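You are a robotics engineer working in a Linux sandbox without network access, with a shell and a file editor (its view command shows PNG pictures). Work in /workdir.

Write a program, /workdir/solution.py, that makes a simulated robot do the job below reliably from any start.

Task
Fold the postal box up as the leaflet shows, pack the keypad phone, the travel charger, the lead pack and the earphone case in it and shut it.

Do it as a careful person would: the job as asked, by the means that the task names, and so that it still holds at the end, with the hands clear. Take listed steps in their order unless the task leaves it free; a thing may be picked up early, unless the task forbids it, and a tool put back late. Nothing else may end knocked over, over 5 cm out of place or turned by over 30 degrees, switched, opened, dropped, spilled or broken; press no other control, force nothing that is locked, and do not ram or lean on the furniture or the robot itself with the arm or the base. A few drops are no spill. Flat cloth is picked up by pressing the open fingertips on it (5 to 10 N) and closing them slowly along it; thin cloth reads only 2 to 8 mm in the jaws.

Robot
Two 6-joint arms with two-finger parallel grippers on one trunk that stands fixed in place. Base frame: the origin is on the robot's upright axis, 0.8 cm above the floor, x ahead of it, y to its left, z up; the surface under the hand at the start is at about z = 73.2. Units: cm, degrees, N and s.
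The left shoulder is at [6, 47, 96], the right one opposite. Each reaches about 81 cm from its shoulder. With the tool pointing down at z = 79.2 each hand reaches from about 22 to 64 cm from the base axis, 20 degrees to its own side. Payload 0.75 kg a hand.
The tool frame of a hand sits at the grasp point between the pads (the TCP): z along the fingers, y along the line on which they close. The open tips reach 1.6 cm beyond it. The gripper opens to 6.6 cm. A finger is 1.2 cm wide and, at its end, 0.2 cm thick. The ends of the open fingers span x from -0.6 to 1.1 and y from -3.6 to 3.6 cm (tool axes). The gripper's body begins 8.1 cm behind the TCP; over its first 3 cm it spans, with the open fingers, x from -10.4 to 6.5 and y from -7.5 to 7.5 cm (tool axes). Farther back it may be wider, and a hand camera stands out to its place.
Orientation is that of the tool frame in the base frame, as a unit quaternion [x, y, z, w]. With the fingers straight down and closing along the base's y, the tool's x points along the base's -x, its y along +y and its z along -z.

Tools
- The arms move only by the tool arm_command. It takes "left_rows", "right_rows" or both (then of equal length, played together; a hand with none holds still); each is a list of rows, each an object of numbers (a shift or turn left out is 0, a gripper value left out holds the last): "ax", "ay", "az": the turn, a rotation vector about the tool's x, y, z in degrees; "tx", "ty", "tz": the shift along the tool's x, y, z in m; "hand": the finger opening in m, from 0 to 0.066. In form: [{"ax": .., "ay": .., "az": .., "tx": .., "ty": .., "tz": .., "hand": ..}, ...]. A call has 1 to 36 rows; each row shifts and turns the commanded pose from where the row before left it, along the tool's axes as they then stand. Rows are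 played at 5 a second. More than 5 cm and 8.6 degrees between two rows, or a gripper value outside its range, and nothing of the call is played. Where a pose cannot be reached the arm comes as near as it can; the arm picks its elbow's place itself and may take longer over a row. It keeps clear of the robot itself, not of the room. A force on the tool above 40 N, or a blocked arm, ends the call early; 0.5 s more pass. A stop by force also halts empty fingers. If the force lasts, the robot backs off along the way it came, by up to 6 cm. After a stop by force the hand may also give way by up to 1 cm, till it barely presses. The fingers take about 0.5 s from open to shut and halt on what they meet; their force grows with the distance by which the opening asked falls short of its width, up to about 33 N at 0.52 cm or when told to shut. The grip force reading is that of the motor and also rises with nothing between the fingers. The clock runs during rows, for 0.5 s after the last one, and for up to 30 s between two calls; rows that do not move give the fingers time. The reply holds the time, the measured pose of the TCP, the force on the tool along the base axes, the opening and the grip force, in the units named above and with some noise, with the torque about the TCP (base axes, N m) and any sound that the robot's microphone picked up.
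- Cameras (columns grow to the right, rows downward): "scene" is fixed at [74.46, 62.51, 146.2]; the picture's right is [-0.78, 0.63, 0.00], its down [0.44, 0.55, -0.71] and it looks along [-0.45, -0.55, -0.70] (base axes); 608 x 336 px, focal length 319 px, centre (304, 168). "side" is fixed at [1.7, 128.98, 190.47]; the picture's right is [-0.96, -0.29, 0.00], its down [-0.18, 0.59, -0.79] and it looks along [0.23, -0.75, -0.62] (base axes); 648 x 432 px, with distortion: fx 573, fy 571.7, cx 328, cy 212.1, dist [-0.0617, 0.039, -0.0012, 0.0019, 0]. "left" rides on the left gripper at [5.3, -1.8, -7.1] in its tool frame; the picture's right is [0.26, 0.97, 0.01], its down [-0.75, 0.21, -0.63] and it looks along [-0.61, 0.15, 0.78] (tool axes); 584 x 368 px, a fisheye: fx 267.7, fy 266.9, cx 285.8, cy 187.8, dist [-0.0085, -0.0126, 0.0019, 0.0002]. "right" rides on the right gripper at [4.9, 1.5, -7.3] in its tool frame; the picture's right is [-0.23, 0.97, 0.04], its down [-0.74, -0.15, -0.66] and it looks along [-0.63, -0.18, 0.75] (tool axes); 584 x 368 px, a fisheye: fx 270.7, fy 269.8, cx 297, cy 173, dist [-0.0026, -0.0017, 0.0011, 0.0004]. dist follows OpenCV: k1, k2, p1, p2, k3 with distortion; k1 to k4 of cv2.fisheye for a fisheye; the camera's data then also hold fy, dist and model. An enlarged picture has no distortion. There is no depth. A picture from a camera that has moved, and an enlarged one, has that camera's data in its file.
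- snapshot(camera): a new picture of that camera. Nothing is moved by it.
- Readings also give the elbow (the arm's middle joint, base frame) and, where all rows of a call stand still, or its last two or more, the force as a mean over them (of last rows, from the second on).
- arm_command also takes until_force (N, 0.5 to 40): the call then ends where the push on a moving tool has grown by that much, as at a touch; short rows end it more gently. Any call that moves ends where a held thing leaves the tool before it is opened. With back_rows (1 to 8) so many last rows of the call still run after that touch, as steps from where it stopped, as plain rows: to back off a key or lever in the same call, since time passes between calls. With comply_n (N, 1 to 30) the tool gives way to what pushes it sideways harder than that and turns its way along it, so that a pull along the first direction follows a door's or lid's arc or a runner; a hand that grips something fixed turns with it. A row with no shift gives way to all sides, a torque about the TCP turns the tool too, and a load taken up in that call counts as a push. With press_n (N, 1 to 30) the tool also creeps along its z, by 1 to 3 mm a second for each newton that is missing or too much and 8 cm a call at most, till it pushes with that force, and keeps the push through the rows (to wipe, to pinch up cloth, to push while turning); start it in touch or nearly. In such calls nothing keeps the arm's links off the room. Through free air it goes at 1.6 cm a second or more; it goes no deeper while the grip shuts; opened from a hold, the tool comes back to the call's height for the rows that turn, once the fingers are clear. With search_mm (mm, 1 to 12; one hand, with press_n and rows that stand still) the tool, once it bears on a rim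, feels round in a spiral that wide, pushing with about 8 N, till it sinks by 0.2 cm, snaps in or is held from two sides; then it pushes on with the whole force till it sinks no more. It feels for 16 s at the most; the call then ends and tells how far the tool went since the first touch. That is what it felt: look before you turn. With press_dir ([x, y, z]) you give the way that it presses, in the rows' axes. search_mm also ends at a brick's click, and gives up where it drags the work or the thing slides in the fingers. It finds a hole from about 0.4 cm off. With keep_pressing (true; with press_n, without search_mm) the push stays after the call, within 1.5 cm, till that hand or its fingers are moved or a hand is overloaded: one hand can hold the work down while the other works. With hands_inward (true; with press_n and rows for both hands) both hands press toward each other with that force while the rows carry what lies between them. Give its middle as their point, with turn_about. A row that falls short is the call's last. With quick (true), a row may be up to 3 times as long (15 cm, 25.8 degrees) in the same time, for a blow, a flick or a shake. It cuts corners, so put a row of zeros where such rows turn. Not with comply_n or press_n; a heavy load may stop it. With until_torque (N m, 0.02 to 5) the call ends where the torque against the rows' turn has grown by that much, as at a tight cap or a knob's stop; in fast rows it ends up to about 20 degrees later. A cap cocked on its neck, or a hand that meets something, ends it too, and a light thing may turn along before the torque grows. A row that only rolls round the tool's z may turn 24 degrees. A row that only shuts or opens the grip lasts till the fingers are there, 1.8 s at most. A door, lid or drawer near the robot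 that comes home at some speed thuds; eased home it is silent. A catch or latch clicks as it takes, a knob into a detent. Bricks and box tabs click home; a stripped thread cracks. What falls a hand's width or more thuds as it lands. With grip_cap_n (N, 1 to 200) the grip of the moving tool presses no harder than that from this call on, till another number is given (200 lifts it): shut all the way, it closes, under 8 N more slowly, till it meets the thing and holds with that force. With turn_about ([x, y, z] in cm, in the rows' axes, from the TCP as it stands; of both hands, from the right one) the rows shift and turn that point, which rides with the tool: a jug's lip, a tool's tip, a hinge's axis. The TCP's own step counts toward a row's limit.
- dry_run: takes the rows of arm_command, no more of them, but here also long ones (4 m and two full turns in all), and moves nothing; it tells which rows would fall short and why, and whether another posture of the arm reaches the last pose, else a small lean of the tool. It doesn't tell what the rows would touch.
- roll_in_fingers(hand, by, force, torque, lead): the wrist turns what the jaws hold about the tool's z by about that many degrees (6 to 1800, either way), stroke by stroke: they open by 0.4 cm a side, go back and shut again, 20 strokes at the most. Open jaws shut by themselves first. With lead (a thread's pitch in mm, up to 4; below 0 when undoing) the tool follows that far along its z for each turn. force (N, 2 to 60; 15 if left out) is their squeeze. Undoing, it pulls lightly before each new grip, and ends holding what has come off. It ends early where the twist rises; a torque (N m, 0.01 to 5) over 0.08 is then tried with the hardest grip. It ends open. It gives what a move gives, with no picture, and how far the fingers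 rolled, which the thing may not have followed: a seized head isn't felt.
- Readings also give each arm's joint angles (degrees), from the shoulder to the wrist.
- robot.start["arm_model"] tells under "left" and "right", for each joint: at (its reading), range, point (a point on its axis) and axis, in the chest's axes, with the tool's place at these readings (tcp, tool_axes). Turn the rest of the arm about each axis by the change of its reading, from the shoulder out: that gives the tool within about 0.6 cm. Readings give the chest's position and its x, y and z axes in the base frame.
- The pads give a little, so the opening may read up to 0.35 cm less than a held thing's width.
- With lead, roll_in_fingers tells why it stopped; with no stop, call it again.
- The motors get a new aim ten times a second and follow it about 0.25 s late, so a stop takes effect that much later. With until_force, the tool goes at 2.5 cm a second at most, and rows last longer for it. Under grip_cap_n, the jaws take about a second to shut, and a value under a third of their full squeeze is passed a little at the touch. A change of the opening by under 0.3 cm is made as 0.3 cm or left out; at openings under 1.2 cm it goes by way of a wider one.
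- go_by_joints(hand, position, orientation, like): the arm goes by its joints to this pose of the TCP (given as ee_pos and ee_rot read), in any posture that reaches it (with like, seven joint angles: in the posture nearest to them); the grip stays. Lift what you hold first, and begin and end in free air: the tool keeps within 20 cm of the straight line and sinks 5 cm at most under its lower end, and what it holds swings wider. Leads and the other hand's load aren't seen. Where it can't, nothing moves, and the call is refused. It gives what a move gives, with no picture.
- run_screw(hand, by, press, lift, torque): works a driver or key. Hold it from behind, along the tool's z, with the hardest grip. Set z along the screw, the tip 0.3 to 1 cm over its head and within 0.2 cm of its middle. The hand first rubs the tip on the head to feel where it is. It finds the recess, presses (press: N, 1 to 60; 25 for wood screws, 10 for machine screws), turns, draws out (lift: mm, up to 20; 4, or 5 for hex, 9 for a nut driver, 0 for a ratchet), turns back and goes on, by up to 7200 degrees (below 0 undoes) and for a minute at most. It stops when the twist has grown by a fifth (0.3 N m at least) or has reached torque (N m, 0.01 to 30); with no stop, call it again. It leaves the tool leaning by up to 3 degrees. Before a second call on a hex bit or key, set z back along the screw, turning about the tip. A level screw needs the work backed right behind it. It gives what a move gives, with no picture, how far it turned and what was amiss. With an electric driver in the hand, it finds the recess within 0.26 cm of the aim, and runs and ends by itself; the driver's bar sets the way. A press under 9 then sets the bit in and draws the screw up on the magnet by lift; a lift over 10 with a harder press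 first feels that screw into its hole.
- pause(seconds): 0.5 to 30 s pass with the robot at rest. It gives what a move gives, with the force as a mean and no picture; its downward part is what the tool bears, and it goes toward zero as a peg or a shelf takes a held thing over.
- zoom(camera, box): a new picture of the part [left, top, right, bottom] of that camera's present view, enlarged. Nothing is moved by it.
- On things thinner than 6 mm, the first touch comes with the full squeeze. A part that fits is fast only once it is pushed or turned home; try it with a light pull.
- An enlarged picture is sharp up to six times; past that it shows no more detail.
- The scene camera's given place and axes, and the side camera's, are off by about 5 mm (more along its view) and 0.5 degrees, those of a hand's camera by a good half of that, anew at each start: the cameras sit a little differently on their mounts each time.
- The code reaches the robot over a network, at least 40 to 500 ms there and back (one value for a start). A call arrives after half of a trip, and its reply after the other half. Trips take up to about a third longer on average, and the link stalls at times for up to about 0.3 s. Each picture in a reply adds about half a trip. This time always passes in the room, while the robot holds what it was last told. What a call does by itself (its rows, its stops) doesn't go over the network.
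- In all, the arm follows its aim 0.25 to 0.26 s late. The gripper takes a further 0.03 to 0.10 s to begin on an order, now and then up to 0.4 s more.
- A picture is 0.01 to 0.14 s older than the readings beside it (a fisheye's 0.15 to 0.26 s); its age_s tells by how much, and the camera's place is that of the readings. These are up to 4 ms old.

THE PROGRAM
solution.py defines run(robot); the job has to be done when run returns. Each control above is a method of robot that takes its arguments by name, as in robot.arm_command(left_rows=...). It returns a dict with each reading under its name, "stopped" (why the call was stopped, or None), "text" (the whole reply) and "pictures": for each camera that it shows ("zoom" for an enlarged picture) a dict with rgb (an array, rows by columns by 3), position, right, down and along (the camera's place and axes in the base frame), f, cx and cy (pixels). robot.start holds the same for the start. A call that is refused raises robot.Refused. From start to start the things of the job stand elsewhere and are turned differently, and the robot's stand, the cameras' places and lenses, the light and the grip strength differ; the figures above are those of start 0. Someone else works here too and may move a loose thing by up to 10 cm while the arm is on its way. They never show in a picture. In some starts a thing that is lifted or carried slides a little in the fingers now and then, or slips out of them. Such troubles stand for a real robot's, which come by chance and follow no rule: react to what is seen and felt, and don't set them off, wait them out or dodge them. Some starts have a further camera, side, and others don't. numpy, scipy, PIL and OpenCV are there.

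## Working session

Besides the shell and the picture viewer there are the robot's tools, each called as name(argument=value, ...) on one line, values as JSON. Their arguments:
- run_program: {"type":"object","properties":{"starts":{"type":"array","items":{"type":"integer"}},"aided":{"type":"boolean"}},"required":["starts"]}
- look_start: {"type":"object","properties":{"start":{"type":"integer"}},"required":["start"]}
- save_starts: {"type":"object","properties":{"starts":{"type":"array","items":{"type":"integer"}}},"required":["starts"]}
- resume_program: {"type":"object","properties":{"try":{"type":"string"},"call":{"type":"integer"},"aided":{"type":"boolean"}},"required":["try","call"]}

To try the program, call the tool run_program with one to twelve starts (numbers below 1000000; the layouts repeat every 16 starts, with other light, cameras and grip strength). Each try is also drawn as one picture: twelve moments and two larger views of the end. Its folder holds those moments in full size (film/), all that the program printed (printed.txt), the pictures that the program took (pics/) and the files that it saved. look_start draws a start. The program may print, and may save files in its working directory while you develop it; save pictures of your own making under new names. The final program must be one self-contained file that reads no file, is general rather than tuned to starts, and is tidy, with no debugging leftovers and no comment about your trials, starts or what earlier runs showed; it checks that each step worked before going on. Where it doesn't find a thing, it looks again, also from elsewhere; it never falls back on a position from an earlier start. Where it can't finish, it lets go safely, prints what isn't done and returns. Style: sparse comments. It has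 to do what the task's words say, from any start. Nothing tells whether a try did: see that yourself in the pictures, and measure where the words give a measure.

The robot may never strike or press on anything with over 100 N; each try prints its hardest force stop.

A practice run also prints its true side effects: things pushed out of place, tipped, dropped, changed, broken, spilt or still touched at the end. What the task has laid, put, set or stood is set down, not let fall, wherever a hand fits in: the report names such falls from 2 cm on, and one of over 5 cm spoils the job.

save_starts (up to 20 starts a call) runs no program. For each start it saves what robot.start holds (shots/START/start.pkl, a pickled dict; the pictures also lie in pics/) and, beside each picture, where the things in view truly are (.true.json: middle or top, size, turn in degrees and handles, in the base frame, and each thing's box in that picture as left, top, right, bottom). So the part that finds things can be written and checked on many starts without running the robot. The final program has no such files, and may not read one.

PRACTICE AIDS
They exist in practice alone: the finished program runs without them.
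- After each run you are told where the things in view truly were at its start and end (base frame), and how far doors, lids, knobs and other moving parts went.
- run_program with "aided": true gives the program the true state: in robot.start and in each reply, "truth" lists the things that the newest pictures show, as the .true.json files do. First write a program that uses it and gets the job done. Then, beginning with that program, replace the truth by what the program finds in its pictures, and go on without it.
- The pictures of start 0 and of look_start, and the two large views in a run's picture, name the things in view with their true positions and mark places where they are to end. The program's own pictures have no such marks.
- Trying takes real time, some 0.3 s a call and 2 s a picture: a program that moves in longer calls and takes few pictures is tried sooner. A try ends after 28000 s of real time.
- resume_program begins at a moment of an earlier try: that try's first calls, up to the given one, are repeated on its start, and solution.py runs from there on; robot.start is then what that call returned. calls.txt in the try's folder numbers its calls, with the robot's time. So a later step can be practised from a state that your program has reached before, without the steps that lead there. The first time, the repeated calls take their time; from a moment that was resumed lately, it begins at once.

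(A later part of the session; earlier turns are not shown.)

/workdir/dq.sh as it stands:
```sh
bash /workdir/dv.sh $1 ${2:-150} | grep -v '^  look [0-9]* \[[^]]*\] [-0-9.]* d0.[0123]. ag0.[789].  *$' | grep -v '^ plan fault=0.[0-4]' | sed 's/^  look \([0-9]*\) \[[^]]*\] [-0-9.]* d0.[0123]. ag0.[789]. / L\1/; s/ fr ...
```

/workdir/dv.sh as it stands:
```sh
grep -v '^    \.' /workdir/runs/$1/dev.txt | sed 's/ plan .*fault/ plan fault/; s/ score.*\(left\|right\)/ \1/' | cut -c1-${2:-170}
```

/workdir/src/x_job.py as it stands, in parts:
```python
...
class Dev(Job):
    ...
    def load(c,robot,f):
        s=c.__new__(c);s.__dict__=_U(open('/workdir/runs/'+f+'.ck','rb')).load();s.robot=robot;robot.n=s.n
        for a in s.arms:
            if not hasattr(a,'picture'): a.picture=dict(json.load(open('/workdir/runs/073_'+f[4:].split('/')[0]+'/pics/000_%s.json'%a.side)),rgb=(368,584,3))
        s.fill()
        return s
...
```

```bash
cd /workdir; for s in 39 32 36; do echo "=== $s"; sed -n '/^DONE pack/,$p' runs/083_start$s/dev.txt | tr -s ' ' | cut -c1-130 | awk '/^CK/{n++} n<2' | tail -n +2; done
```

```text
=== 39
 look 944 [45.4 -7.8] 172.0 d0.09 ag0.89 back=33/35 lid=11/10 inner=95/99!
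CK 944 Shut back 172 t=1868
 plan along=0.0 pitch=-0.1 lean=-59.9 spin=180.0 hway=0.0 hturn=-12.7 hlean=44.8 fault=0.0 score=0.0 right
 look 954 [45.5 -7.9] 172.0 d0.15 ag0.90 inner=95/99!
 . 959 back 48/48 lid 11/11 flap 67 e [-0. 0.2 -0.1] w 0.0 m0.0 box [ 0.1 -0.1 0. ] 0 0 
 . 960 back 67/65 lid 11/14 flap 67 e [0.1 0.1 0. ] w 0.0 m0.4 box [ 0.1 -0.1 0. ] 0 0 
 . 961 back 86/82 lid 11/18 flap 67 e [ 0. 0.1 -0.1] w 0.99 m0.5 box [ 0.1 -0.1 0. ] 0 0 
 . 962 back 90/90 lid 27/25 flap 67 e [0. 0.1 0. ] w 3.48 m0.7 box [ 0.1 -0.1 0. ] 0 0 
 . 963 back 90/90 lid 46/38 flap 67 e [-0.1 0.1 0.2] w 6.06 m1.0 box [ 0.1 -0.7 0. ] 0 0 
 . 964 back 90/90 lid 65/59 flap 67 e [-0.1 0.2 0.1] w 6.58 m1.7 box [ 0.1 -0.7 0. ] 0 0 
 look 968 [45.6 -7.3] 172.0 d0.16 ag0.79 back=91/90 lid=59/60 back ear-=85/90!
 . 972 back 90/90 lid 65/63 flap 67 e [-0.1 0.4 -0.1] w 6.53 m0.0 box [ 0. -0.3 0. ] 0 0 
 . 973 back 90/89 lid 65/65 flap 71 e [-0.1 0.1 -0. ] w 6.5 m0.0 box [ 0. -0.3 0. ] 0 0 
 . 974 back 90/85 lid 65/69 flap 78 e [-0.1 0.1 -0. ] w 6.53 m0.0 box [-0.1 -0.4 0. ] 0 0 
 . 975 back 90/84 lid 65/69 flap 92 e [-0.3 0.1 0.1] w 6.58 m0.0 box [-0.4 -0.4 0. ] -1 0 
 . 976 back 90/85 lid 68/70 flap 108 e [-0.3 0.2 0.2] w 6.61 m0.0 box [-0.6 -0.2 0. ] -2 0 
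 . 977 back 90/89 lid 73/69 flap 131 e [-0.2 -0.1 0.3] w 6.58 m0.0 box [-0.5 -0.3 0. ] -2 0 
 . 978 back 90/90 lid 77/72 flap 130 e [-0.2 -0.1 0.4] w 6.41 m0.0 box [-0.5 -0.3 0. ] -2 0 
 . 979 back 90/90 lid 80/74 flap 127 e [-0.2 -0.2 0.4] w 6.35 m0.0 box [-0.5 -0.3 0. ] -2 0 
 . 980 back 90/89 lid 82/75 flap 108 e [-0.4 0. 0.6] w 6.38 m0.0 box [-0.4 -0.8 0. ] -1 0 
 . 981 back 90/90 lid 85/74 flap 109 e [-0.4 0. 0.8] w 6.41 m0.0 box [-0.4 -0.8 0. ] -1 0 
 . 982 back 90/87 lid 88/85 flap 114 e [-0.4 0.2 0.5] w 6.29 m0.0 box [-0.4 -0.8 0. ] -1 0 
 . 983 back 90/87 lid 91/86 flap 115 e [-0.4 0.2 0.7] w 6.29 m0.0 box [-0.4 -0.8 0. ] -1 0 
 . 984 back 90/87 lid 93/87 flap 116 e [-0.5 0.2 0.8] w 6.29 m0.0 box [-0.4 -0.8 0. ] -1 0 
 . 985 back 90/87 lid 88/87 flap 115 e [-0.4 0.2 0.3] w 6.23 m0.0 box [-0.4 -0.8 0. ] -1 0 
 . 986 back 90/87 lid 80/84 flap 108 e [-0.5 0.3 -0.1] w 6.18 m0.0 box [-0.4 -0.8 0. ] -1 0 
 . 987 back 90/86 lid 68/83 flap 105 e [-0.4 0.3 -0.1] w 6.18 m0.0 box [-0.4 -0.8 0. ] -1 0 
 look 995 [46.1 -6.6] 171.0 d0.07 ag0.80 back=52/52 lid=52/52 flap=88/75!
=== 32
 look 1116 [37.8 4.1] 6.0 d0.17 ag0.81 back=33/36 lid=11/nan
CK 1116 Shut back 172 t=1647
 plan along=0.0 pitch=0.2 lean=-60.0 spin=0.0 hway=-0.2 hturn=-0.5 hlean=45.0 fault=0.0 score=0.0 left
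 look 1126 [37.8 4.1] 6.0 d0.18 ag0.80 
 . 1131 back 48/nan lid 11/10 flap 67 e [0.2 0.3 0.4] w 0.0 m0.0 box [ 0.2 -0.1 0. ] 0 0 
 . 1132 back 67/nan lid 11/14 flap 67 e [0.3 0.2 0.3] w 0.0 m0.1 box [ 0.2 -0.1 0. ] 0 0 
 . 1133 back 86/81 lid 11/17 flap 67 e [0.2 0.2 0.3] w 1.0 m0.5 box [ 0.2 -0.1 0. ] 0 0 
 . 1134 back 90/90 lid 26/24 flap 67 e [0.4 0. 0.4] w 3.48 m1.2 box [ 0.2 -0.1 0. ] 0 0 
 . 1135 back 90/90 lid 46/38 flap nan e [0.4 0. 0.6] w 6.0 m1.8 box [ 0.1 -0.6 0. ] 0 0 
 . 1136 back 90/90 lid 65/59 flap 67 e [0.3 0.1 0.3] w 6.6 m3.5 box [ 0.1 -0.5 0. ] 0 0 
 . 1137 back 90/90 lid 65/60 flap 67 e [0.3 0.1 0.2] w 6.6 m4.8 box [ 0.1 -0.5 0. ] 0 0 
 look 1141 [37.9 3.7] 6.0 d0.14 ag0.77 back=90/90 lid=61/60
 . 1144 back 90/90 lid 65/59 flap 67 e [0.5 0.2 0.3] w 6.6 m0.0 box [ 0.2 -0.4 0. ] 0 0 
 . 1145 back 90/90 lid 65/59 flap 81 e [ 0.5 -0.1 0.4] w 6.6 m0.0 box [ 0.2 -0.4 0. ] 0 0 
 . 1146 back 90/89 lid 65/61 flap 105 e [ 0.5 -0.1 0.4] w 6.6 m0.0 box [ 0.2 -0.4 0. ] 0 0 
 . 1147 back 90/90 lid 65/59 flap 128 e [ 0.4 -0.2 0.5] w 6.56 m0.0 box [ 0.2 -0.4 0. ] 0 0 
 . 1148 back 90/90 lid 68/60 flap 130 e [ 0.4 -0.3 0.7] w 6.6 m0.0 box [ 0.2 -0.4 0. ] 0 0 
 . 1149 back 90/90 lid 73/64 flap 132 e [ 0.4 -0.5 0.8] w 6.6 m0.0 box [ 0.1 -0.7 0. ] -1 0 
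 . 1150 back 90/90 lid 77/68 flap 130 e [ 0.4 -0.5 0.8] w 6.32 m0.0 box [ 0.2 -0.8 0. ] -1 0 
 . 1151 back 90/90 lid 80/71 flap 125 e [ 0.4 -0.5 0.7] w 6.32 m0.0 box [ 0.2 -0.8 0. ] -1 0 
 . 1152 back 90/89 lid 82/74 flap 98 e [ 0.5 -0.1 0.7] w 6.32 m0.0 box [ 0.2 -0.9 0. ] 0 0 
 . 1153 back 90/90 lid 85/73 flap 98 e [ 0.5 -0.1 1. ] w 6.38 m0.0 box [ 0.2 -1. 0. ] 0 0 
 . 1154 back 90/90 lid 88/72 flap 100 e [ 0.5 -0.1 1.2] w 6.4 m0.0 box [ 0.2 -1. 0. ] 0 0 
 . 1155 back 90/90 lid 91/73 flap 101 e [ 0.6 -0.1 1.4] w 6.42 m0.0 box [ 0.3 -1. 0. ] -1 0 
 . 1156 back 90/87 lid 93/88 flap 102 e [0.7 0.1 0.6] w 6.36 m0.0 box [ 0.3 -1. 0. ] -1 0 
 . 1157 back 90/87 lid 88/84 flap 97 e [0.7 0. 0.6] w 6.32 m0.0 box [ 0.3 -1. 0. ] -1 0 
 . 1158 back 90/86 lid 80/78 flap 95 e [0.7 0.2 0.4] w 6.3 m0.0 box [ 0.3 -1. 0. ] -1 0 
 . 1159 back 90/84 lid 68/67 flap 76 e [0.8 0.3 0.4] w 6.3 m0.0 box [ 0.3 -1. 0. ] -1 0 
 look 1167 [38.2 2.9] 6.0 d0.15 ag0.79 back=53/54 lid=50/49 flap=88/76!
=== 36
 look 1192 [37.7 -1.4] -177.0 d0.17 ag0.91 back=38/38 lid=9/9
CK 1192 Shut back 172 t=2039
 plan along=0.0 pitch=0.3 lean=-60.0 spin=180.0 hway=-0.4 hturn=2.0 hlean=44.9 fault=0.0 score=0.0 right
 look 1202 [37.7 -1.5] -177.0 d0.26 ag0.88 
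 . 1206 back 52/51 lid 9/10 flap 66 e [ 0.1 -0.1 -0.1] w 0.0 m0.0 box [-0. -0.3 -0. ] 0 0 
 . 1207 back 71/67 lid 9/13 flap 66 e [ 0.4 0.2 -0.4] w 0.0 m-0.1 box [-0. -0.3 -0. ] 0 0 
 . 1208 back 89/85 lid 9/16 flap 66 e [ 0.4 -0.1 -0.4] w 1.09 m0.3 box [-0. -0.3 -0. ] 0 0 
 . 1209 back 90/90 lid 27/23 flap 66 e [ 0.3 0.1 -0.4] w 3.57 m0.1 box [-0. -0.8 -0. ] 0 0 
 . 1210 back 90/90 lid 46/42 flap 66 e [ 0.1 0.1 -0.2] w 6.14 m-0.1 box [-0. -0.8 -0. ] 0 0 
 . 1211 back 90/90 lid 65/63 flap 66 e [ 0.2 0. -0.2] w 6.58 m-0.4 box [-0. -0.8 -0. ] 0 0 
 look 1215 [37.7 -1. ] -177.0 d0.26 ag0.87 back=91/90 lid=62/63 back ear-=85/90!
 . 1219 back 90/90 lid 65/66 flap 66 e [ 0.2 0.4 -0.4] w 6.54 m0.0 box [-0. -0.3 -0. ] 0 0 
 . 1220 back 90/88 lid 65/70 flap 67 e [ 0.4 -0.2 -0.4] w 6.53 m0.0 box [ 0.1 -0.7 -0. ] 0 0 
 . 1221 back 90/85 lid 65/73 flap 77 e [ 0.3 -0.2 -0.4] w 6.59 m0.0 box [-0.1 -0.7 -0. ] -1 0 
 . 1222 back 90/85 lid 65/74 flap 88 e [ 0.2 -0. -0.4] w 6.59 m0.0 box [-0.3 -0.5 -0. ] -2 0 
 . 1223 back 90/86 lid 68/80 flap 79 e [ 0.1 0.3 -0.4] w 6.59 m0.0 box [-0.4 -0.2 0.1] -3 1 
 . 1224 back 90/86 lid 73/80 flap 77 e [ 0.1 0.4 -0.4] w 6.59 m0.0 box [-0.5 -0. -0. ] -3 0 
 . 1225 back 90/86 lid 77/81 flap 73 e [ 0. 0.5 -0.1] w 6.4 m0.0 box [-0.5 -0. -0. ] -3 0 
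 . 1226 back 90/86 lid 80/81 flap 72 e [-0. 0.5 0.2] w 6.3 m0.0 box [-0.5 0.1 -0. ] -3 0 
 . 1227 back 90/90 lid 82/84 flap 54 e [-0.2 0.5 -0.3] w 6.22 m0.0 box [-0.5 -0.4 -0. ] -2 0 
 . 1228 back 90/90 lid 85/84 flap 51 e [-0.2 0.5 -0.1] w 6.26 m0.0 box [-0.5 -0.4 -0. ] -2 0 
 . 1229 back 90/90 lid 88/85 flap 49 e [-0.3 0.5 0.2] w 6.27 m0.0 box [-0.5 -0.4 -0. ] -2 0 
 . 1230 back 90/90 lid 91/86 flap 41 e [-0.3 0.5 0.4] w 6.27 m0.0 box [-0.5 -0.4 -0. ] -2 0 
 . 1231 back 90/90 lid 93/86 flap 36 e [-0.3 0.5 0.5] w 6.3 m0.0 box [-0.5 -0.4 -0. ] -2 0 
 . 1232 back 90/90 lid 88/86 flap 36 e [-0.3 0.4 0. ] w 6.27 m0.0 box [-0.5 -0.5 -0. ] -1 0 
 . 1233 back 90/90 lid 80/86 flap 43 e [-0. 0.6 -0.6] w 6.21 m0.0 box [-0.5 -0.5 -0. ] -1 0 
 . 1234 back 90/90 lid 68/86 flap 43 e [ 0.2 0.4 -0.7] w 6.21 m0.0 box [-0.5 -0.5 -0. ] -1 0 
 look 1242 [38.1 -0.7] -179.0 d0.27 ag0.78 back=54/53 lid=53/53 flap=88/56!
```

```bash
cd /workdir; sed -n '/^DONE turn_in/,$p' runs/083_start34/dev.txt | tr -s ' ' | cut -c1-130 | awk '/^CK/{n++} n<3' | sed 's/ box \[.*\] / /'
```

```text
DONE turn_in_ears 470 t=759 side+=89 front ear+=86 back ear+=86 side-=90 front ear-=86 back ear-=88
CK 470 Roll front 163 t=759
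 plan along=0.5 pitch=-5.2 lean=-33.9 last_lean=-36.5 spin=0.0 hx=-4.3 hy=4.0 hturn=70.7 hlean=-10.6 hpitch=31.9 fault=0.2 score=0
 look 483 [39.7 0.4] -176.0 d0.08 ag0.93 back ear-=88/93!
 . 488 e [0.4 0.6 0.2] w 6.6 m0.0 0 0 
 . 489 front 36/39 rim 6/8 inner 6/7 e [1.1 0.8 0.1] w 6.6 m0.0 0 0 
 . 490 e [-0. -0.1 0.3] w 6.6 m0.0 0 0 
 look 494 [39.7 0.4] -176.0 d0.10 ag0.93 front=12/12 rim=1/1 inner=3/1 back ear-=88/93!
 . 501 front 18/18 rim 3/0 inner 5/-0 e [-0.1 -0.3 -0.2] w 0.0 m0.0 0 0 
 . 502 front 30/28 rim 7/5 inner 8/4 e [-0.1 -0.6 -0.1] w 0.0 m0.8 0 0 
 . 503 front 49/47 rim 7/11 inner 9/10 e [-0.3 -0. 0.5] w 1.69 m1.8 0 0 
 . 504 front 69/68 rim 7/7 inner 9/6 e [-0.2 -0.1 0.2] w 3.94 m1.4 0 0 
 . 505 front 89/89 rim 7/6 inner 9/5 e [-0.1 -0. 0.1] w 3.94 m1.6 0 0 
 . 506 front 93/91 rim 22/18 inner 9/11 e [-0.1 -0.1 0.1] w 3.92 m1.8 0 0 
 . 507 front 93/91 rim 42/37 inner 9/11 e [-0.1 -0. 0.2] w 3.98 m2.3 0 0 
 . 508 front 93/91 rim 61/54 inner 9/11 e [-0.1 -0. 0.3] w 4.06 m3.1 0 0 
 . 509 front 93/91 rim 61/56 inner 9/11 e [-0.1 0. 0.2] w 4.06 m4.0 0 0 
 . 510 front 90/91 rim 83/64 inner 2/11 e [-0. 0.4 0.6] w 3.79 m0.0 0 0 
 . 511 front 90/91 rim 91/82 inner 21/22 e [-0.1 0.4 0.3] w 3.45 m2.3 0 0 
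 . 512 front 90/88 rim 92/82 inner 52/64 e [-0.3 0.1 -0.3] w 3.38 m3.6 0 0 
 . 513 front 90/89 rim 92/82 inner 58/69 e [-0.4 0.1 -0.1] w 3.83 m2.6 0 0 
 . 515 front 90/90 rim 72/69 inner 108/106 e [-1.2 -0.4 0.1] w 1.81 m0.0 1 2 
 . 517 front 90/90 rim 84/69 inner 96/111 e [-1.3 -0. 0.4] w 1.96 m0.0 2 2 
 . 519 front 90/90 rim 72/70 inner 108/110 e [-1.7 -1. -0.2] w 1.65 m0.0 3 0 
 . 521 front 90/90 rim 84/69 inner 96/111 e [-1.7 -0.2 0.6] w 1.95 m0.0 3 3 
 . 523 front 90/90 rim 72/70 inner 108/110 e [-1.7 -1. -0.1] w 1.63 m0.0 3 1 
 . 525 front 90/90 rim 84/69 inner 96/111 e [-1.8 -0.2 0.6] w 1.93 m0.0 3 3 
 . 527 front 90/88 rim 92/60 inner 56/95 e [-1.2 -0.4 0.1] w 3.38 m0.0 3 1 
 look 534 [40.5 0.9] -173.0 d0.05 ag0.92 front=53/52 rim=56/46! inner=54/65!
CK 534 Roll front 89 t=860
 plan along=0.4 pitch=-0.3 lean=-33.9 last_lean=-39.2 spin=0.0 hx=2.3 hy=5.2 hturn=119.2 hlean=16.6 hpitch=21.3 fault=0.3 score=0.
 look 546 [40.5 0.8] -173.0 d0.08 ag0.91 rim=56/46! inner=54/65!
 . 551 front 62/60 e [-0.2 -0.2 0.2] w 6.6 m0.0 0 0 
 . 552 front 80/79 e [-0.1 0. 0.5] w 6.6 m0.1 0 0 
 . 553 front 89/90 e [-0. 0.3 0.6] w 5.26 m-0.1 0 0 
 . 554 front 89/90 e [-0. 0.4 0.6] w 4.58 m-0.8 0 0 
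 . 555 front 90/90 rim 83/46 inner 2/65 e [0.1 0.3 0.4] w 3.7 m0.0 0 0 
 . 556 front 90/86 rim 91/52 inner 21/72 e [ 0.4 0.1 -0.2] w 3.39 m1.4 0 0 
 . 557 front 90/87 rim 92/61 inner 52/86 e [-0. 0. -0.1] w 3.33 m0.6 0 0 
 . 558 front 90/87 rim 92/52 inner 58/94 e [-0.3 -0.1 -0. ] w 3.93 m0.1 0 0 
 . 560 front 90/76 rim 72/25 inner 108/36 e [-0.9 -0.2 0.6] w 1.69 m0.0 1 0 
 . 562 front 90/91 rim 84/22 inner 96/28 e [-1.1 0.1 0.8] w 1.24 m0.0 2 0 
 . 564 front 90/77 rim 72/22 inner 108/39 e [-1. -0.4 0.4] w 1.73 m0.0 1 0 
 . 566 front 90/92 rim 84/21 inner 96/25 e [-1.2 0.2 1.2] w 1.12 m0.0 1 0 
 . 568 front 90/83 rim 72/16 inner 108/32 e [-1. -0.1 0.9] w 1.24 m0.0 1 0 
 . 570 front 90/101 rim 84/10 inner 96/20 e [-1.2 0.6 1.1] w 0.61 m0.0 1 0 
 . 572 front 90/60 rim 92/27 inner 56/42 e [-0.7 0.1 0.1] w 3.61 m0.0 2 0 
 look 579 [42.4 -1.9] -172.0 d0.40 ag0.58 front=39/54! rim=74/27! inner=104/42! front ear-=90/85! side+=89/74! front ear+=90/85! s
```

```bash
cd /workdir; for r in 060 061 062 063 064 065 066 067; do echo "== $r"; grep "look" runs/${r}_start6/printed.txt | tail -1 | sed 's/[a-z]* ear.=[0-9]* *//g' | tr -s ' ' | cut -c1-170; done; cat > /tmp/t.py <<'EOF'
import pickle,glob
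for r in '062 063 064 065 066 067'.split():
    L=pickle.load(open(f'/workdir/runs/{r}_start6/log.pkl','rb'))
    for i,e in enumerate(L):
        t=e[2].get('text','')
        for l in t.split('\n'):
            if 'click' in l or 'thud' in l: print(r,i,len(L),l[:150])
EOF
python /tmp/t.py; tail -32 runs/067_start6/printed.txt | tr -s ' ' | cut -c1-130
```

```text
== 060
== 061
== 062
== 063
== 064
== 065
== 066
== 067
```

View /workdir/runs/083_start39/film.png

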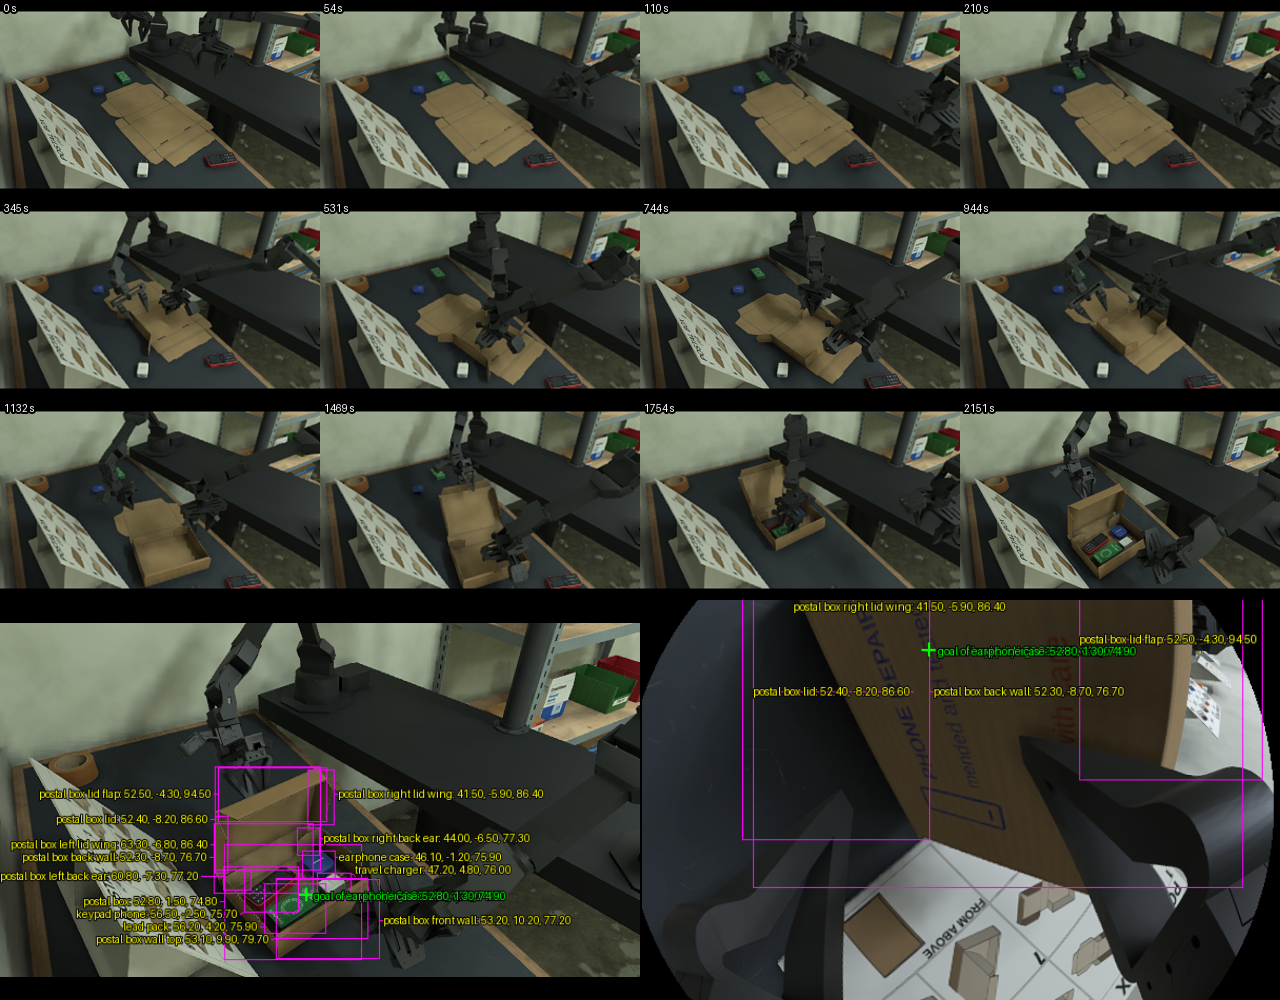

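```bash
cd /workdir; ls runs/067_start6; for r in 061 062 063 064 065 066 067; do echo "== $r $(cat runs/${r}_start6/*.txt | grep -v '^ *[0-9]* *[0-9.]* s' | grep look | tail -1 | sed 's/[a-z]* ear.=[0-9]* *//g' | tr -s ' ' | cut -c1-170)"; done; tail -28 runs/067_start6/dev.txt | tr -s ' ' | cut -c1-130; cat > /tmp/t.py <<'EOF'
import pickle,glob
L=pickle.load(open(f'/workdir/runs/067_start6/log.pkl','rb'))
print(len(L)); print(L[-3][2]['text'][:600])
for t in L[-1][2].get('truth',[]):
    if 'flap' in t['name'] or t['name'].endswith('lid'): print(t)
EOF
python /tmp/t.py
```

```text
calls.txt
dev.txt
film
film.png
log.pkl
pics
printed.txt
solution.py
== 061  look [ 43.9 15.9 171.1] rim=88 lid=65 flap=64 wing+=91 front=89 inner=91 side+=90 back=83 wing-=99
== 062  look [ 44.8 15.5 178.1] rim=84 front=89 inner=95 side+=90 side-=90 wing+=91 lid=12 
== 063  look [ 44.8 15.1 177.8] rim=84 front=89 inner=95 side+=90 side-=90 wing+=91 lid=10
== 064  look [ 43.3 12.8 176.3] rim=84 front=89 inner=95 flap=97 lid=58 wing+=91 wing-=99 side-=90 side+=90
== 065  look [ 44.9 15.7 175.7] rim=84 flap=102 inner=95 front=89 back=89 lid=81 wing-=99
== 066  look [ 45.3 16.3 176.4] rim=86 flap=87 inner=93 front=89 back=88 lid=93 wing+=91
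== 067  look [ 44.4 14.4 176.7] rim=84 front=89 inner=95 side+=91 flap=52 wing+=91 side-=90
 look [ 44.5 14.3 176.7] wing-=99 wing+=91 flap=52 back ear+=85 back ear-=84 side+=91 side-=90 front ear+=90
 plan Sweep flap along=0.3 pitch=-12.6 lean=-29.2 last_lean=-12.6 spin=180.0 hx=1.5 hy=18.9 hturn=-77.4 hlean=1.6 hpitch=39.2 faul
 look [ 44.4 14.4 176.7] flap=52 wing+=91 back ear+=85 wing-=99 back ear-=84 side+=91 side-=90 inner=95
 look [ 44.4 14.4 176.7] back ear+=85 flap=52 back ear-=84 wing+=91 wing-=99 side+=91 side-=90 inner=95
 plan Sweep wing+ along=0.5 pitch=11.7 lean=-31.8 last_lean=-9.3 spin=180.0 hx=-1.3 hy=23.5 hturn=98.4 hlean=-11.7 hpitch=13.4 fau
 look [ 44.4 14.4 176.7] flap=52 wing-=99 wing+=91 back ear+=85 back ear-=84 side+=91 side-=90 front ear+=90
 look [ 44.4 14.4 176.7] flap=52 wing-=99 wing+=91 back ear+=85 back ear-=84 side+=91 side-=90 front ear+=90
 look [ 44.4 14.4 176.7] front ear+=90 rim=84 front=89 inner=95 side+=91 flap=52 wing+=91 back ear+=85 side-=90
36
1.92 times; it has an f, cx and cy of its own
{'name': 'postal box lid flap', 'centre': [42.6, -16.7, 76.6], 'handles': [[42.6, -17.5, 77.6]], 'moves': 'turns', 'axis': [-1.0, 0.06, 0.0], 'pivot': [42.7, -15.4, 75.0], 'now': 52.0, 'shut_open': [90.0, 0.0]}
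{'name': 'postal box lid', 'centre': [43.2, -7.3, 75.0], 'moves': 'turns', 'axis': [-1.0, 0.06, 0.0], 'pivot': [43.6, 0.8, 75.0], 'now': 0.0, 'shut_open': [90.0, 0.0]}
```

```bash
cd /workdir; for r in 061 065 066; do echo == $r; tail -22 runs/${r}_start6/dev.txt | sed 's/[a-z]* ear.=[0-9]* *//g' | tr -s ' ' | cut -c1-140; done; grep -c click runs/06[56]_start6/calls.txt; python - <<'EOF'
import pickle
L=pickle.load(open(f'/workdir/runs/066_start6/log.pkl','rb'))
for e in L:
    t=e[2].get('text','')
    for l in t.split('\n'):
        if 'sound' in l or 'hear' in l: print(l[:200])
EOF
```

```text
== 061
 89/nan 12/20 | 80 91 99 90 90 e [ 0. 0.1 -0.1] w 6.6 m0.2 box [0.1 1. 0. ] -2 0 
 90/nan 31/25 | 80 91 99 90 90 e [-0.1 0. -0.1] w 6.6 m0.4 box [-0.1 1. 0. ] -3 0 
 90/nan 50/45 | 80 91 99 90 90 e [-0.1 0. 0.2] w 6.58 m0.4 box [-0.1 1. 0. ] -3 0 
 90/90 70/68 | 80 91 nan 90 nan e [ 0.1 -0. -0.1] w 6.58 m0.7 box [-0.1 1. 0. ] -3 0 
 look [ 44.4 15.8 174.7] rim=84 front=89 inner=95 flap=80 lid=68 wing+=91 side+=90 back=90
CK a 604 t=1041
 90/90 70/69 | 93 91 nan 90 nan e [-0.2 -0.4 0.3] w 0.0 m0.0 box [ 0.1 -0.4 0. ] -2 0 
 look [ 44.5 15.4 173.5] flap=93 rim=84 lid=69 inner=95 front=89 wing+=91 side+=90 back=90
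 90/90 74/75 | 92 91 nan 90 nan e [-0.2 -0.3 0.4] w 0.0 m0.0 box [0. 0. 0.] -1 0 
 90/90 78/75 | 92 91 nan 90 nan e [-0.3 -0.4 0.3] w 0.0 m0.0 box [0.1 0.2 0. ] -2 0 
 look [ 44.6 15.6 171. ] flap=92 rim=85 front=89 inner=94 lid=75 wing+=91 side+=90 back=90 wing-=99
CK b 610 t=1048
 90/90 78/75 | 92 91 99 90 nan e [-0.1 -0.4 -0. ] w 0.0 m0.0 box [0. 0. 0.] 0 0 
 90/90 82/75 | 90 91 99 90 nan e [-0.4 -0.2 1.2] w 6.54 m0.0 box [0.2 0.5 0. ] 0 0 
 90/90 87/75 | 90 91 99 90 nan e [-0.4 -0.3 1.9] w 6.51 m2.2 box [0.2 0.7 0. ] 0 0 
 90/90 91/75 | 90 91 99 90 nan e [-0.7 -0.1 2.6] w 6.51 m5.7 box [0.6 1.7 0. ] -2 0 
 90/89 91/76 | 89 91 99 90 nan e [-0.7 0. 2.6] w 6.45 m10.4 box [0.6 1.7 0. ] -2 0 
 90/86 91/80 | 85 91 99 90 nan e [-0.8 0.3 2.5] w 6.42 m14.0 box [0.6 1.7 0. ] -2 0 
 look [ 45.2 17.3 169.3] flap=85 rim=88 lid=80 front=89 inner=91 wing+=91 side+=90 back=86 wing-=99
CK c 617 t=1055
 look [ 43.9 15.9 171. ] rim=88 lid=65 flap=64 wing+=91 front=89 inner=91 side+=90 back=83 wing-=99
 look [ 43.9 15.9 171.1] rim=88 lid=65 flap=64 wing+=91 front=89 inner=91 side+=90 back=83 wing-=99
== 065
 90/90 65/63 | 90 73 nan 99 e [-0. 0.1 -0. ] w 6.56 m1.7 box [-0. 0.4 0. ] 0 0 
 look [ 44.3 15.1 176. ] rim=84 front=89 inner=95 back=90 lid=63 flap=73 wing-=99
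CK c 607 t=1052
 90/90 65/64 | 90 73 nan 99 e [-0.2 0.2 -0.1] w 6.53 m0.0 box [0.1 0.3 0. ] 0 0 
 63/64 73/73 | 90 73 nan 99 e [0. 0.3 0.1] w 0.0 m0.0 box [0.1 0.3 0. ] 0 0 
 90/90 65/65 | 90 81 nan 99 e [-0.1 -0. 0. ] w 6.52 m0.0 box [0.2 0.3 0. ] 0 0 
 63/65 87/81 | 90 81 nan 99 e [-0.1 0.3 0.2] w 0.0 m0.0 box [0.2 0.3 0. ] 0 0 
 90/89 65/65 | 89 98 nan 99 e [-0.1 -0. 0. ] w 6.52 m0.0 box [0.2 0.3 0. ] 0 0 
 63/65 101/98 | 89 98 nan 99 e [-0.2 0.2 0.5] w 0.0 m0.0 box [0.2 0.3 0. ] 0 0 
 90/90 65/64 | 90 126 nan 99 e [-0.1 -0.2 0.1] w 6.54 m0.0 box [0.2 0.4 0. ] -1 0 
 63/64 115/126 | 90 126 nan 99 e [-0.3 0.3 0.7] w 0.0 m0.0 box [0.2 0.4 0. ] -1 0 
 look [ 44.5 15.5 175.5] flap=126 back=90 lid=64 rim=84 inner=95 front=89 wing-=99
 90/90 68/67 | 90 109 nan 99 e [-0.1 0. 0.1] w 6.54 m0.0 box [0.1 0.1 0. ] 1 0 
 70/67 114/109 | 90 109 nan 99 e [-0.2 0.2 0.4] w 0.0 m0.0 box [0.1 0.1 0. ] 1 0 
 90/89 73/74 | 89 107 nan 99 e [-0.3 0.1 0. ] w 6.52 m0.0 box [0.3 0.2 0. ] 1 0 
 75/74 112/107 | 89 107 nan 99 e [-0.2 0.1 0.4] w 0.0 m0.0 box [0.3 0.2 0. ] 1 0 
 90/90 77/76 | 90 106 nan 99 e [-0.3 -0. 0. ] w 6.52 m0.0 box [0.3 0.2 0. ] 1 0 
 79/76 106/106 | 90 106 nan 99 e [-0.2 0.2 0.4] w 0.0 m0.0 box [0.3 0.2 0. ] 1 0 
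 90/89 80/81 | 89 102 nan 99 e [-0.4 0. 0. ] w 6.25 m0.0 box [0.4 0.2 0. ] 1 0 
 82/81 100/102 | 89 102 nan 99 e [-0.2 0.3 0.3] w 0.0 m0.0 box [0.4 0.2 0. ] 1 0 
 look [ 44.9 15.7 175.7] rim=84 flap=102 inner=95 front=89 back=89 lid=81 wing-=99
CK d 620 t=1068
== 066
 90/90 82/82 | 90 96 nan 99 e [-0.5 0.3 -0.1] w 6.26 m0.0 box [0.3 0.5 0. ] 0 0 
 90/90 85/82 | 90 95 nan 99 e [-0.6 0.3 0.2] w 6.26 m0.0 box [0.3 0.6 0. ] 0 0 
 90/90 88/86 | 90 93 nan 99 e [-0.6 0.3 0.2] w 6.26 m0.0 box [0.3 0.6 0. ] 0 0 
 90/89 91/91 | 89 89 nan 99 e [-0.6 0.3 0.1] w 6.26 m0.0 box [0.3 0.6 0. ] 0 0 
 90/89 93/93 | 89 87 nan 99 e [-0.6 0.4 0.1] w 6.25 m0.0 box [0.4 0.6 0. ] 0 0 
 look [ 45.3 16.3 176.4] rim=86 back=89 front=89 inner=93 flap=87 lid=93 wing-=99
CK a 626 t=1073
 88/89 93/93 | 89 87 nan 99 e [-0.6 0.2 -0.1] w 6.25 m0.0 box [0. 0. 0.] 0 0 
 85/89 93/93 | 89 87 nan 99 e [-0.6 0.2 -0.4] w 6.23 m0.0 box [0. 0. 0.] 0 0 
 81/88 93/93 | 88 87 nan 99 e [-0.5 0.3 -0.6] w 6.21 m0.0 box [0. 0. 0.] 0 0 
 77/88 93/93 | 88 87 nan 99 e [-0.4 0.4 -0.8] w 6.21 m0.0 box [0. 0. 0.] 0 0 
 67/88 93/93 | 88 87 91 nan e [-0.4 0.4 -0.7] w 6.21 m0.0 box [0. 0. 0.] 0 0 
 57/88 93/93 | 88 87 91 nan e [-0.4 0.3 -0.7] w 6.21 m0.0 box [0. 0. 0.] 0 0 
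 look [ 45.3 16.3 176.4] rim=86 front=89 flap=87 inner=93 back=88 lid=93 wing+=91
 87/88 93/93 | 88 87 91 99 e [ 0.1 0.2 -0.1] w 0.0 m0.0 box [0. 0. 0.] 0 0 
 look [ 45.3 16.3 176.4] rim=86 flap=87 inner=93 front=89 back=88 lid=93 wing+=91
 look [ 45.3 16.3 176.4] rim=86 flap=87 inner=93 front=89 back=88 lid=93 wing+=91
runs/065_start6/calls.txt:0
runs/066_start6/calls.txt:0
```

```bash
cd /workdir; for s in 39 32 36; do echo "=== $s"; sed -n '/^DONE pack/,$p' runs/083_start$s/dev.txt | tr -s ' ' | cut -c1-170 | awk '/^CK/{n++} n>=2' | awk '/^ \./{l=$0;next} /^trying/{print l} {print}' | grep -v "^ look" | head -14; done; tail -12 runs/064_start6/dev.txt | tr -s ' ' | cut -c1-110
```

```text
=== 39
CK 995 Shut back 172 t=1965
 plan along=-0.0 pitch=-0.4 lean=-59.9 spin=180.0 hway=0.9 hturn=-11.0 hlean=45.1 fault=0.0 score=0.0 right
 . 1014 back 90/66 lid 56/60 flap 75 e [-1.3 0.5 2. ] w 6.35 m4.0 box [-1.1 -2.2 0. ] 1 0 
trying again: stopped in row 3 (right hand): the force on the tool passed its limit at 43 N (the readings are from after the stop); the commanded pose is now the measured
CK 1021 Shut back 172 t=2011
 plan along=0.0 pitch=0.0 lean=-59.8 spin=180.0 hway=-0.6 hturn=-10.9 hlean=45.3 fault=0.0 score=0.0 right
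 . 1040 back 90/67 lid 56/60 flap 74 e [-1.2 0.5 1.8] w 6.61 m3.3 box [-1.2 -2.2 0. ] 1 0 
trying again: stopped in row 4 (right hand): the force on the tool passed its limit at 46 N (the readings are from after the stop); the commanded pose is now the measured
CK 1047 Shut back 172 t=2058
 plan along=-0.0 pitch=-0.3 lean=-60.0 spin=180.0 hway=-1.1 hturn=-9.8 hlean=45.2 fault=0.0 score=0.0 right
 . 1066 back 90/67 lid 56/60 flap nan e [-1.5 0.6 1.9] w 6.61 m3.0 box [-1.3 -2. 0. ] 1 0 
trying again: stopped in row 4 (right hand): the force on the tool passed its limit at 40 N (the readings are from after the stop); the commanded pose is now the measured
CK 1073 Shut back 172 t=2103
 plan along=-0.0 pitch=0.3 lean=-60.0 spin=180.0 hway=0.2 hturn=-10.6 hlean=45.0 fault=0.0 score=0.0 right
=== 32
CK 1167 Shut back 172 t=1726
 plan along=-0.0 pitch=-0.2 lean=-60.0 spin=0.0 hway=-0.2 hturn=1.0 hlean=45.0 fault=0.0 score=0.0 left
CK 1220 Shut back 172 t=1807
 plan along=0.0 pitch=-0.0 lean=-60.0 spin=0.0 hway=-0.2 hturn=1.5 hlean=45.0 fault=0.0 score=0.0 left
 . 1238 back 82/49 lid 33/69 flap 76 e [0.5 0.3 0.7] w 3.32 m1.0 box [ 0.3 -0.9 0. ] 0 0 
trying again: stopped in row 6 (left hand): the force on the tool passed its limit at 40 N (the readings are from after the stop); the commanded pose is now the measured 
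CK 1245 Shut back 172 t=1847
 plan along=-0.0 pitch=0.1 lean=-60.0 spin=0.0 hway=-0.1 hturn=1.2 hlean=45.0 fault=0.0 score=0.0 left
CK 1300 Shut back 172 t=1928
 plan along=-0.0 pitch=-0.2 lean=-60.0 spin=0.0 hway=0.1 hturn=-2.6 hlean=45.0 fault=0.0 score=0.0 left
 . 1319 back 90/51 lid 44/68 flap 73 e [2.2 0.1 3.1] w 5.92 m0.7 box [ 1.3 -2.1 0. ] -3 0 
trying again: stopped in row 3 (left hand): the force on the tool passed its limit at 49 N (the readings are from after the stop); the commanded pose is now the measured 
Traceback (most recent call last):
 File "solution.py", line 2044, in main
=== 36
CK 1242 Shut back 172 t=2128
 plan along=-0.0 pitch=-0.5 lean=-60.0 spin=180.0 hway=-0.1 hturn=-1.6 hlean=45.0 fault=0.0 score=0.0 right
 . 1260 back 86/65 lid 53/60 flap 56 e [-0.9 0.9 1. ] w 6.38 m1.3 box [-0.9 -1.5 -0. ] 2 0 
trying again: stopped in row 4 (right hand): the force on the tool passed its limit at 40 N (the readings are from after the stop); the commanded pose is now the measured
CK 1267 Shut back 172 t=2168
 plan along=0.0 pitch=0.2 lean=-60.0 spin=180.0 hway=0.4 hturn=-5.3 hlean=45.1 fault=0.0 score=0.0 right
 . 1285 back 90/73 lid 56/57 flap 56 e [-1.4 0.5 1.9] w 6.34 m3.4 box [-1.1 -1.3 -0. ] 2 0 
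trying again: stopped in row 3 (right hand): the force on the tool passed its limit at 44 N (the readings are from after the stop); the commanded pose is now the measured
CK 1292 Shut back 172 t=2208
 plan along=-0.0 pitch=-0.0 lean=-60.0 spin=180.0 hway=0.3 hturn=-6.3 hlean=45.0 fault=0.0 score=0.0 right
 . 1311 back 90/68 lid 56/59 flap 56 e [-1.6 0.9 2. ] w 6.59 m3.9 box [-1.3 -1.6 -0. ] 3 0 
trying again: stopped in row 4 (right hand): the force on the tool passed its limit at 42 N (the readings are from after the stop); the commanded pose is now the measured
CK 1318 Shut back 172 t=2248
 plan along=-0.0 pitch=0.1 lean=-60.0 spin=180.0 hway=-0.0 hturn=-3.0 hlean=44.9 fault=0.0 score=0.0 right
CK c 632 t=1097
 90/90 74/76 | 99 91 99 90 nan e [-0. 0.1 -0.3] w 6.6 m0.0 box [-0. 0. 0.] 0 0 
 90/90 79/81 | 99 91 99 90 nan e [-0.1 0.1 -0.2] w 6.59 m-0.4 box [0.1 0. 0. ] 0 0 
 90/90 84/85 | 99 91 99 90 nan e [-0.2 0.1 -0.2] w 6.59 m-0.7 box [0.1 0. 0. ] 0 0 
 90/90 88/89 | 99 91 99 90 nan e [-0.2 0.1 0. ] w 6.59 m-1.0 box [0.1 0. 0. ] 0 0 
 90/90 93/92 | 99 91 99 90 nan e [-0.2 -0.1 0.3] w 6.59 m-0.9 box [0.1 0. 0. ] 0 0 
 90/90 93/92 | 99 91 99 90 nan e [-0.2 -0.1 0.3] w 6.58 m-0.4 box [0.1 0. 0. ] 0 0 
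 90/90 93/92 | 98 91 99 90 nan e [-0.2 -0.1 0.2] w 6.54 m0.1 box [0.1 0. 0. ] 0 0 
 look [ 44.6 15.3 177.1] rim=84 front=89 inner=95 flap=98 lid=92 front ear+=90 back=90 wing-=99 wing+=91 side+
CK d 640 t=1105
 look [ 43.3 12.8 176.3] rim=84 front=89 inner=95 flap=97 front ear+=90 lid=58 wing+=91 wing-=99 side-=90 side
 look [ 43.3 12.8 176.3] rim=84 front=89 inner=95 flap=97 front ear+=90 lid=58 wing+=91 wing-=99 side-=90 side
```

```bash
cd /workdir; for s in 39 32 36; do echo "=== $s"; bash dq.sh 083_start$s 170 | sed -n '/DONE turn_in/,/DONE pack/p' | cut -c1-260 | grep -v "^ item.*calls 2 err \[ *-*0.[0-3]* *-*0.[0-3]* *\]" ; done
```

```text
=== 39
DONE turn_in_ears 451 t=943 side+=92 front ear+=88 back ear+=87 side-=91 front ear-=88 back ear-=85
CK 451 Roll front 163 t=943 L473 front=3/4 rim=-1/-2 inner=1/-1 L505 front=90/90 rim=74/80! inner=77/99!
DONE roll_front_wall 505 t=1048 front=90 rim=84 inner=95 side+=89 front ear+=90 back ear+=87 side-=89 front ear-=90 back ear-=85
CK 505 Sweep wing+ 172 t=1048
 place [42.1 -0.3] -178.0 -> [50.9 9.2] 157.0 fault 0.2
CK 580 Sweep wing+ 174 t=1198 L613 wing+=91/92 rim=84/80!
CK 613 Sweep wing- 172 t=1257 L636 wing-=11/12 L657 wing-=93/93
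CK 657 Sweep flap 122 t=1330 L669 inner=95/99! L680 flap=23/26 inner=95/99! L698 flap=70/67 inner=95/99!
DONE fold_lid_edges 698 t=1400 front=90 rim=84 inner=95 flap=70 side+=89 front ear+=90 back ear+=87 wing+=91 side-=89 front ear-=90 back ear-=85 wing-=93
CK 698 Lid back 120 t=1400 L709 inner=95/99! rim=84/80! L721 back=12/12 lid=-1/-0 inner=95/99! rim=84/80! L740 back=35/35 lid=10/10 rim=84/80! inner=95/99!
DONE raise_back_wall 740 t=1494 front=90 rim=84 inner=95 back=35 lid=10 flap=70 side+=89 front ear+=90 back ear+=87 wing+=91 side-=89 front ear-=90 back ear-=85 wing-=93
CK 742 Put earphone case t=1508
 place [52.2 9.9] 158.0 -> [49.7 2.8] 164.0 fault 0.0 L751 rim=84/80! inner=95/99! L762 rim=84/80! inner=95/99!
 transfer 764 earphone case [ 48.6 -43.6] -> [43. 1.] f=0.1 right L783 rim=84/80! inner=95/99! L793 rim=84/80! inner=95/99!
CK 797 Put keypad phone t=1606
 transfer 797 keypad phone [40.3 32.6] -> [52.2 -2.4] f=0.0 left L815 rim=84/80! inner=95/99! L825 rim=84/80! inner=95/99!
CK 829 Put lead pack t=1663
 place [50.1 2.7] 164.0 -> [45. -8.1] 171.0 fault 0.0 L839 rim=84/80! inner=95/99! L851 rim=84/80! inner=95/99!
 transfer 853 lead pack [ 32.3 -51. ] -> [49.8 -5.7] f=0.0 right L872 rim=84/80! inner=95/99! L882 inner=95/99!
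CK 886 Put travel charger t=1769
 transfer 886 travel charger [55.3 25.5] -> [40.7 -3.8] f=0.0 left
trying again: the fingers do not get round the travel charger L900 inner=95/99!
CK 902 Put travel charger t=1800
 transfer 902 travel charger [55.3 25.6] -> [40.8 -3.7] f=0.0 left L920 inner=95/99! L930 inner=95/99!
DONE pack 940 t=1868 front=90 rim=84 inner=95 back=35 lid=10 flap=70 side+=89 front ear+=90 back ear+=87 wing+=91 side-=89 front ear-=90 back ear-=85 wing-=93 L944 back=33/35 lid=11/10 inner=95/99!
=== 32
DONE turn_in_ears 545 t=838 side+=91 front ear+=86 back ear+=86 side-=89 front ear-=85 back ear-=86
CK 545 Roll front 163 t=838
 place [41.2 4.9] -3.0 -> [42.6 -4.5] -10.0 fault 0.2 L590 front=-0/0 rim=-0/-0 inner=1/0 L601 front=4/4 rim=1/3 inner=2/1 L641 front=90/90 rim=68/81! inner=93/98!
DONE roll_front_wall 641 t=980 front=90 rim=84 inner=95 side+=89 front ear+=90 back ear+=86 side-=89 front ear-=90 back ear-=86
CK 641 Sweep wing- 172 t=980
 place [43.9 -4.4] -7.0 -> [ 41. -22.2] -9.0 fault 0.1 L684 wing-=11/11 L707 wing-=91/92
CK 707 Sweep wing+ 172 t=1088
 place [ 41.5 -23. ] -9.0 -> [ 40.6 -11.1] 7.0 fault 0.1
 TEXT 725 right hand arm can: row 5 (row 5: the arm would meet the other arm; short by 1.5 cm and 0.0 degrees) L754UNSURE wing+=3/5 L758 wing+=3/5 L769 wing+=35/34 L789 wing+=90/90
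CK 789 Sweep flap 122 t=1195 L812 flap=0/0 L823 flap=0/0 L833 flap=0/0
 TEXT 838 left hand arm can: row 9 (row 9: the arm would meet the other arm; short by 0.5 cm and 0.0 degrees)
trying again: stopped in row 2 (left hand): the arm was blocked (hand on something outside) L845 flap=0/0
CK 845 Sweep flap 128 t=1262 L868 flap=21/22 L886 flap=65/67
DONE fold_lid_edges 886 t=1312 front=90 rim=84 inner=95 flap=65 side+=89 front ear+=90 back ear+=86 wing+=90 side-=89 front ear-=90 back ear-=86 wing-=91
CK 886 Lid back 120 t=1312 L909 back=11/12 lid=1/-0 L928 back=34/nan lid=11/10
DONE raise_back_wall 928 t=1382 front=90 rim=84 inner=95 back=34 lid=11 flap=65 side+=89 front ear+=90 back ear+=86 wing+=90 side-=89 front ear-=90 back ear-=86 wing-=91
CK 930 Put earphone case t=1394
 transfer 930 earphone case [ 39. -38.8] -> [ 46.3 -14.2] f=0.0 right
CK 962 Put keypad phone t=1435
 place [ 41.3 -18.9] 10.0 -> [38.2 -6. ] 8.0 fault 0.0
 item 985 keypad phone calls 2 err [ 0.2 -0.4] 0 [0.3 0.3] box [30.8 40.4] tilt 0
 transfer 985 keypad phone [63.4 37.7] -> [33.9 -2.6] f=0.0 left
CK 1018 Put lead pack t=1517
 transfer 1018 lead pack [ 49.4 -42.4] -> [34.2 -9.7] f=0.0 right
 item 1050 travel charger calls 2 err [ 0.5 -0.1] 0 [ 0. -0.5] box [-0.7 54.2] tilt 0
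CK 1050 Put travel charger t=1564
 place [38.2 -6.4] 8.0 -> [37.6 4.5] 7.0 fault 0.0
 item 1074 travel charger calls 2 err [ 0.4 -0.2] 0 [-0. -0.1] box [-2.4 43.8] tilt 0
 transfer 1074 travel charger [30.6 47.4] -> [43.4 1.6] f=0.0 left
DONE pack 1112 t=1647 front=90 rim=84 inner=95 back=34 lid=11 flap=65 side+=89 front ear+=90 back ear+=86 wing+=90 side-=89 front ear-=90 back ear-=86 wing-=91 L1116 back=33/36 lid=11/nan
=== 36
DONE turn_in_ears 667 t=1175 side+=91 front ear+=90 back ear+=90 side-=93 front ear-=90 back ear-=85
CK 667 Roll front 163 t=1175
 place [ 39.2 -10.1] 177.0 -> [38.2 -2.4] 173.0 fault 0.1 L714 front=3/3 rim=-1/-1 inner=-0/-1 L725 front=11/11 rim=1/1 inner=1/1 L757 front=88/90 rim=94/80! inner=96/99
DONE roll_front_wall 757 t=1334 front=90 rim=84 inner=95 side+=89 front ear+=90 back ear+=90 side-=89 front ear-=90 back ear-=85
CK 757 Sweep wing- 172 t=1334
 place [39.6 -2.5] 172.0 -> [36.8 6.9] 165.0 fault 0.1 L803 wing-=14/14 L824 wing-=93/92
CK 824 Sweep wing+ 172 t=1451
 place [36.7 7.4] 165.0 -> [38. 17.5] -169.0 fault 0.4
 transfer 830 earphone case [49. 22.5] -> [54.9 30.1] dx=5.9 dy=7.6 yaw=-0.2 f=0.0 left L889 wing+=7/7 L900 wing+=32/33 L920 wing+=89/90
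CK 920 Sweep flap 122 t=1602
 place [38. 17.5] -167.0 -> [40. 13.6] 179.0 fault 0.0 L965 flap=21/23 L983 flap=70/66!
DONE fold_lid_edges 983 t=1698 front=90 rim=84 inner=95 flap=70 side+=89 front ear+=90 back ear+=90 wing+=89 side-=89 front ear-=90 back ear-=85 wing-=93
CK 983 Lid back 120 t=1698
 look 994 [41.1 15. ] 176.0 d0.43 ag0.88 flap=70/66! L1006 back=13/nan lid=-1/-0 flap=70/66! L1025 back=39/38 lid=8/9
DONE raise_back_wall 1025 t=1775 front=90 rim=84 inner=95 back=39 lid=8 flap=70 side+=89 front ear+=90 back ear+=90 wing+=89 side-=89 front ear-=90 back ear-=85 wing-=93
CK 1027 Put earphone case t=1786
 transfer 1027 earphone case [54.8 30. ] -> [35. 12.] f=0.0 left
CK 1059 Put keypad phone t=1833
 transfer 1059 keypad phone [34.8 35.1] -> [44.5 10.7] f=0.0 left
CK 1090 Put lead pack t=1879
 place [41.1 15.2] 176.0 -> [37. -1.6] -178.0 fault 0.0
 transfer 1115 lead pack [ 50.7 -55.7] -> [42. 1.6] f=0.0 right
CK 1148 Put travel charger t=1969
 transfer 1148 travel charger [ 40.1 -55.9] -> [32.4 1.5] f=0.0 right
 item 1180 travel charger calls 2 err [0.6 0.3] 0 [ 0.1 -0.9] box [ 5.9 -3. ] tilt 0
 item 1182 earphone case calls 2 err [-0.6 0.4] -20 [-1.1 -0.1] box [5.2 4. ] tilt 0
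 item 1188 travel charger calls 2 err [0.8 0.2] 0 [ 0.1 -2. ] box [ 6.2 -3.1] tilt 0
DONE pack 1188 t=2039 front=90 rim=84 inner=95 back=39 lid=8 flap=70 side+=89 front ear+=90 back ear+=90 wing+=89 side-=89 front ear-=90 back ear-=85 wing-=93 L1192 back=38/38 lid=9/9
```

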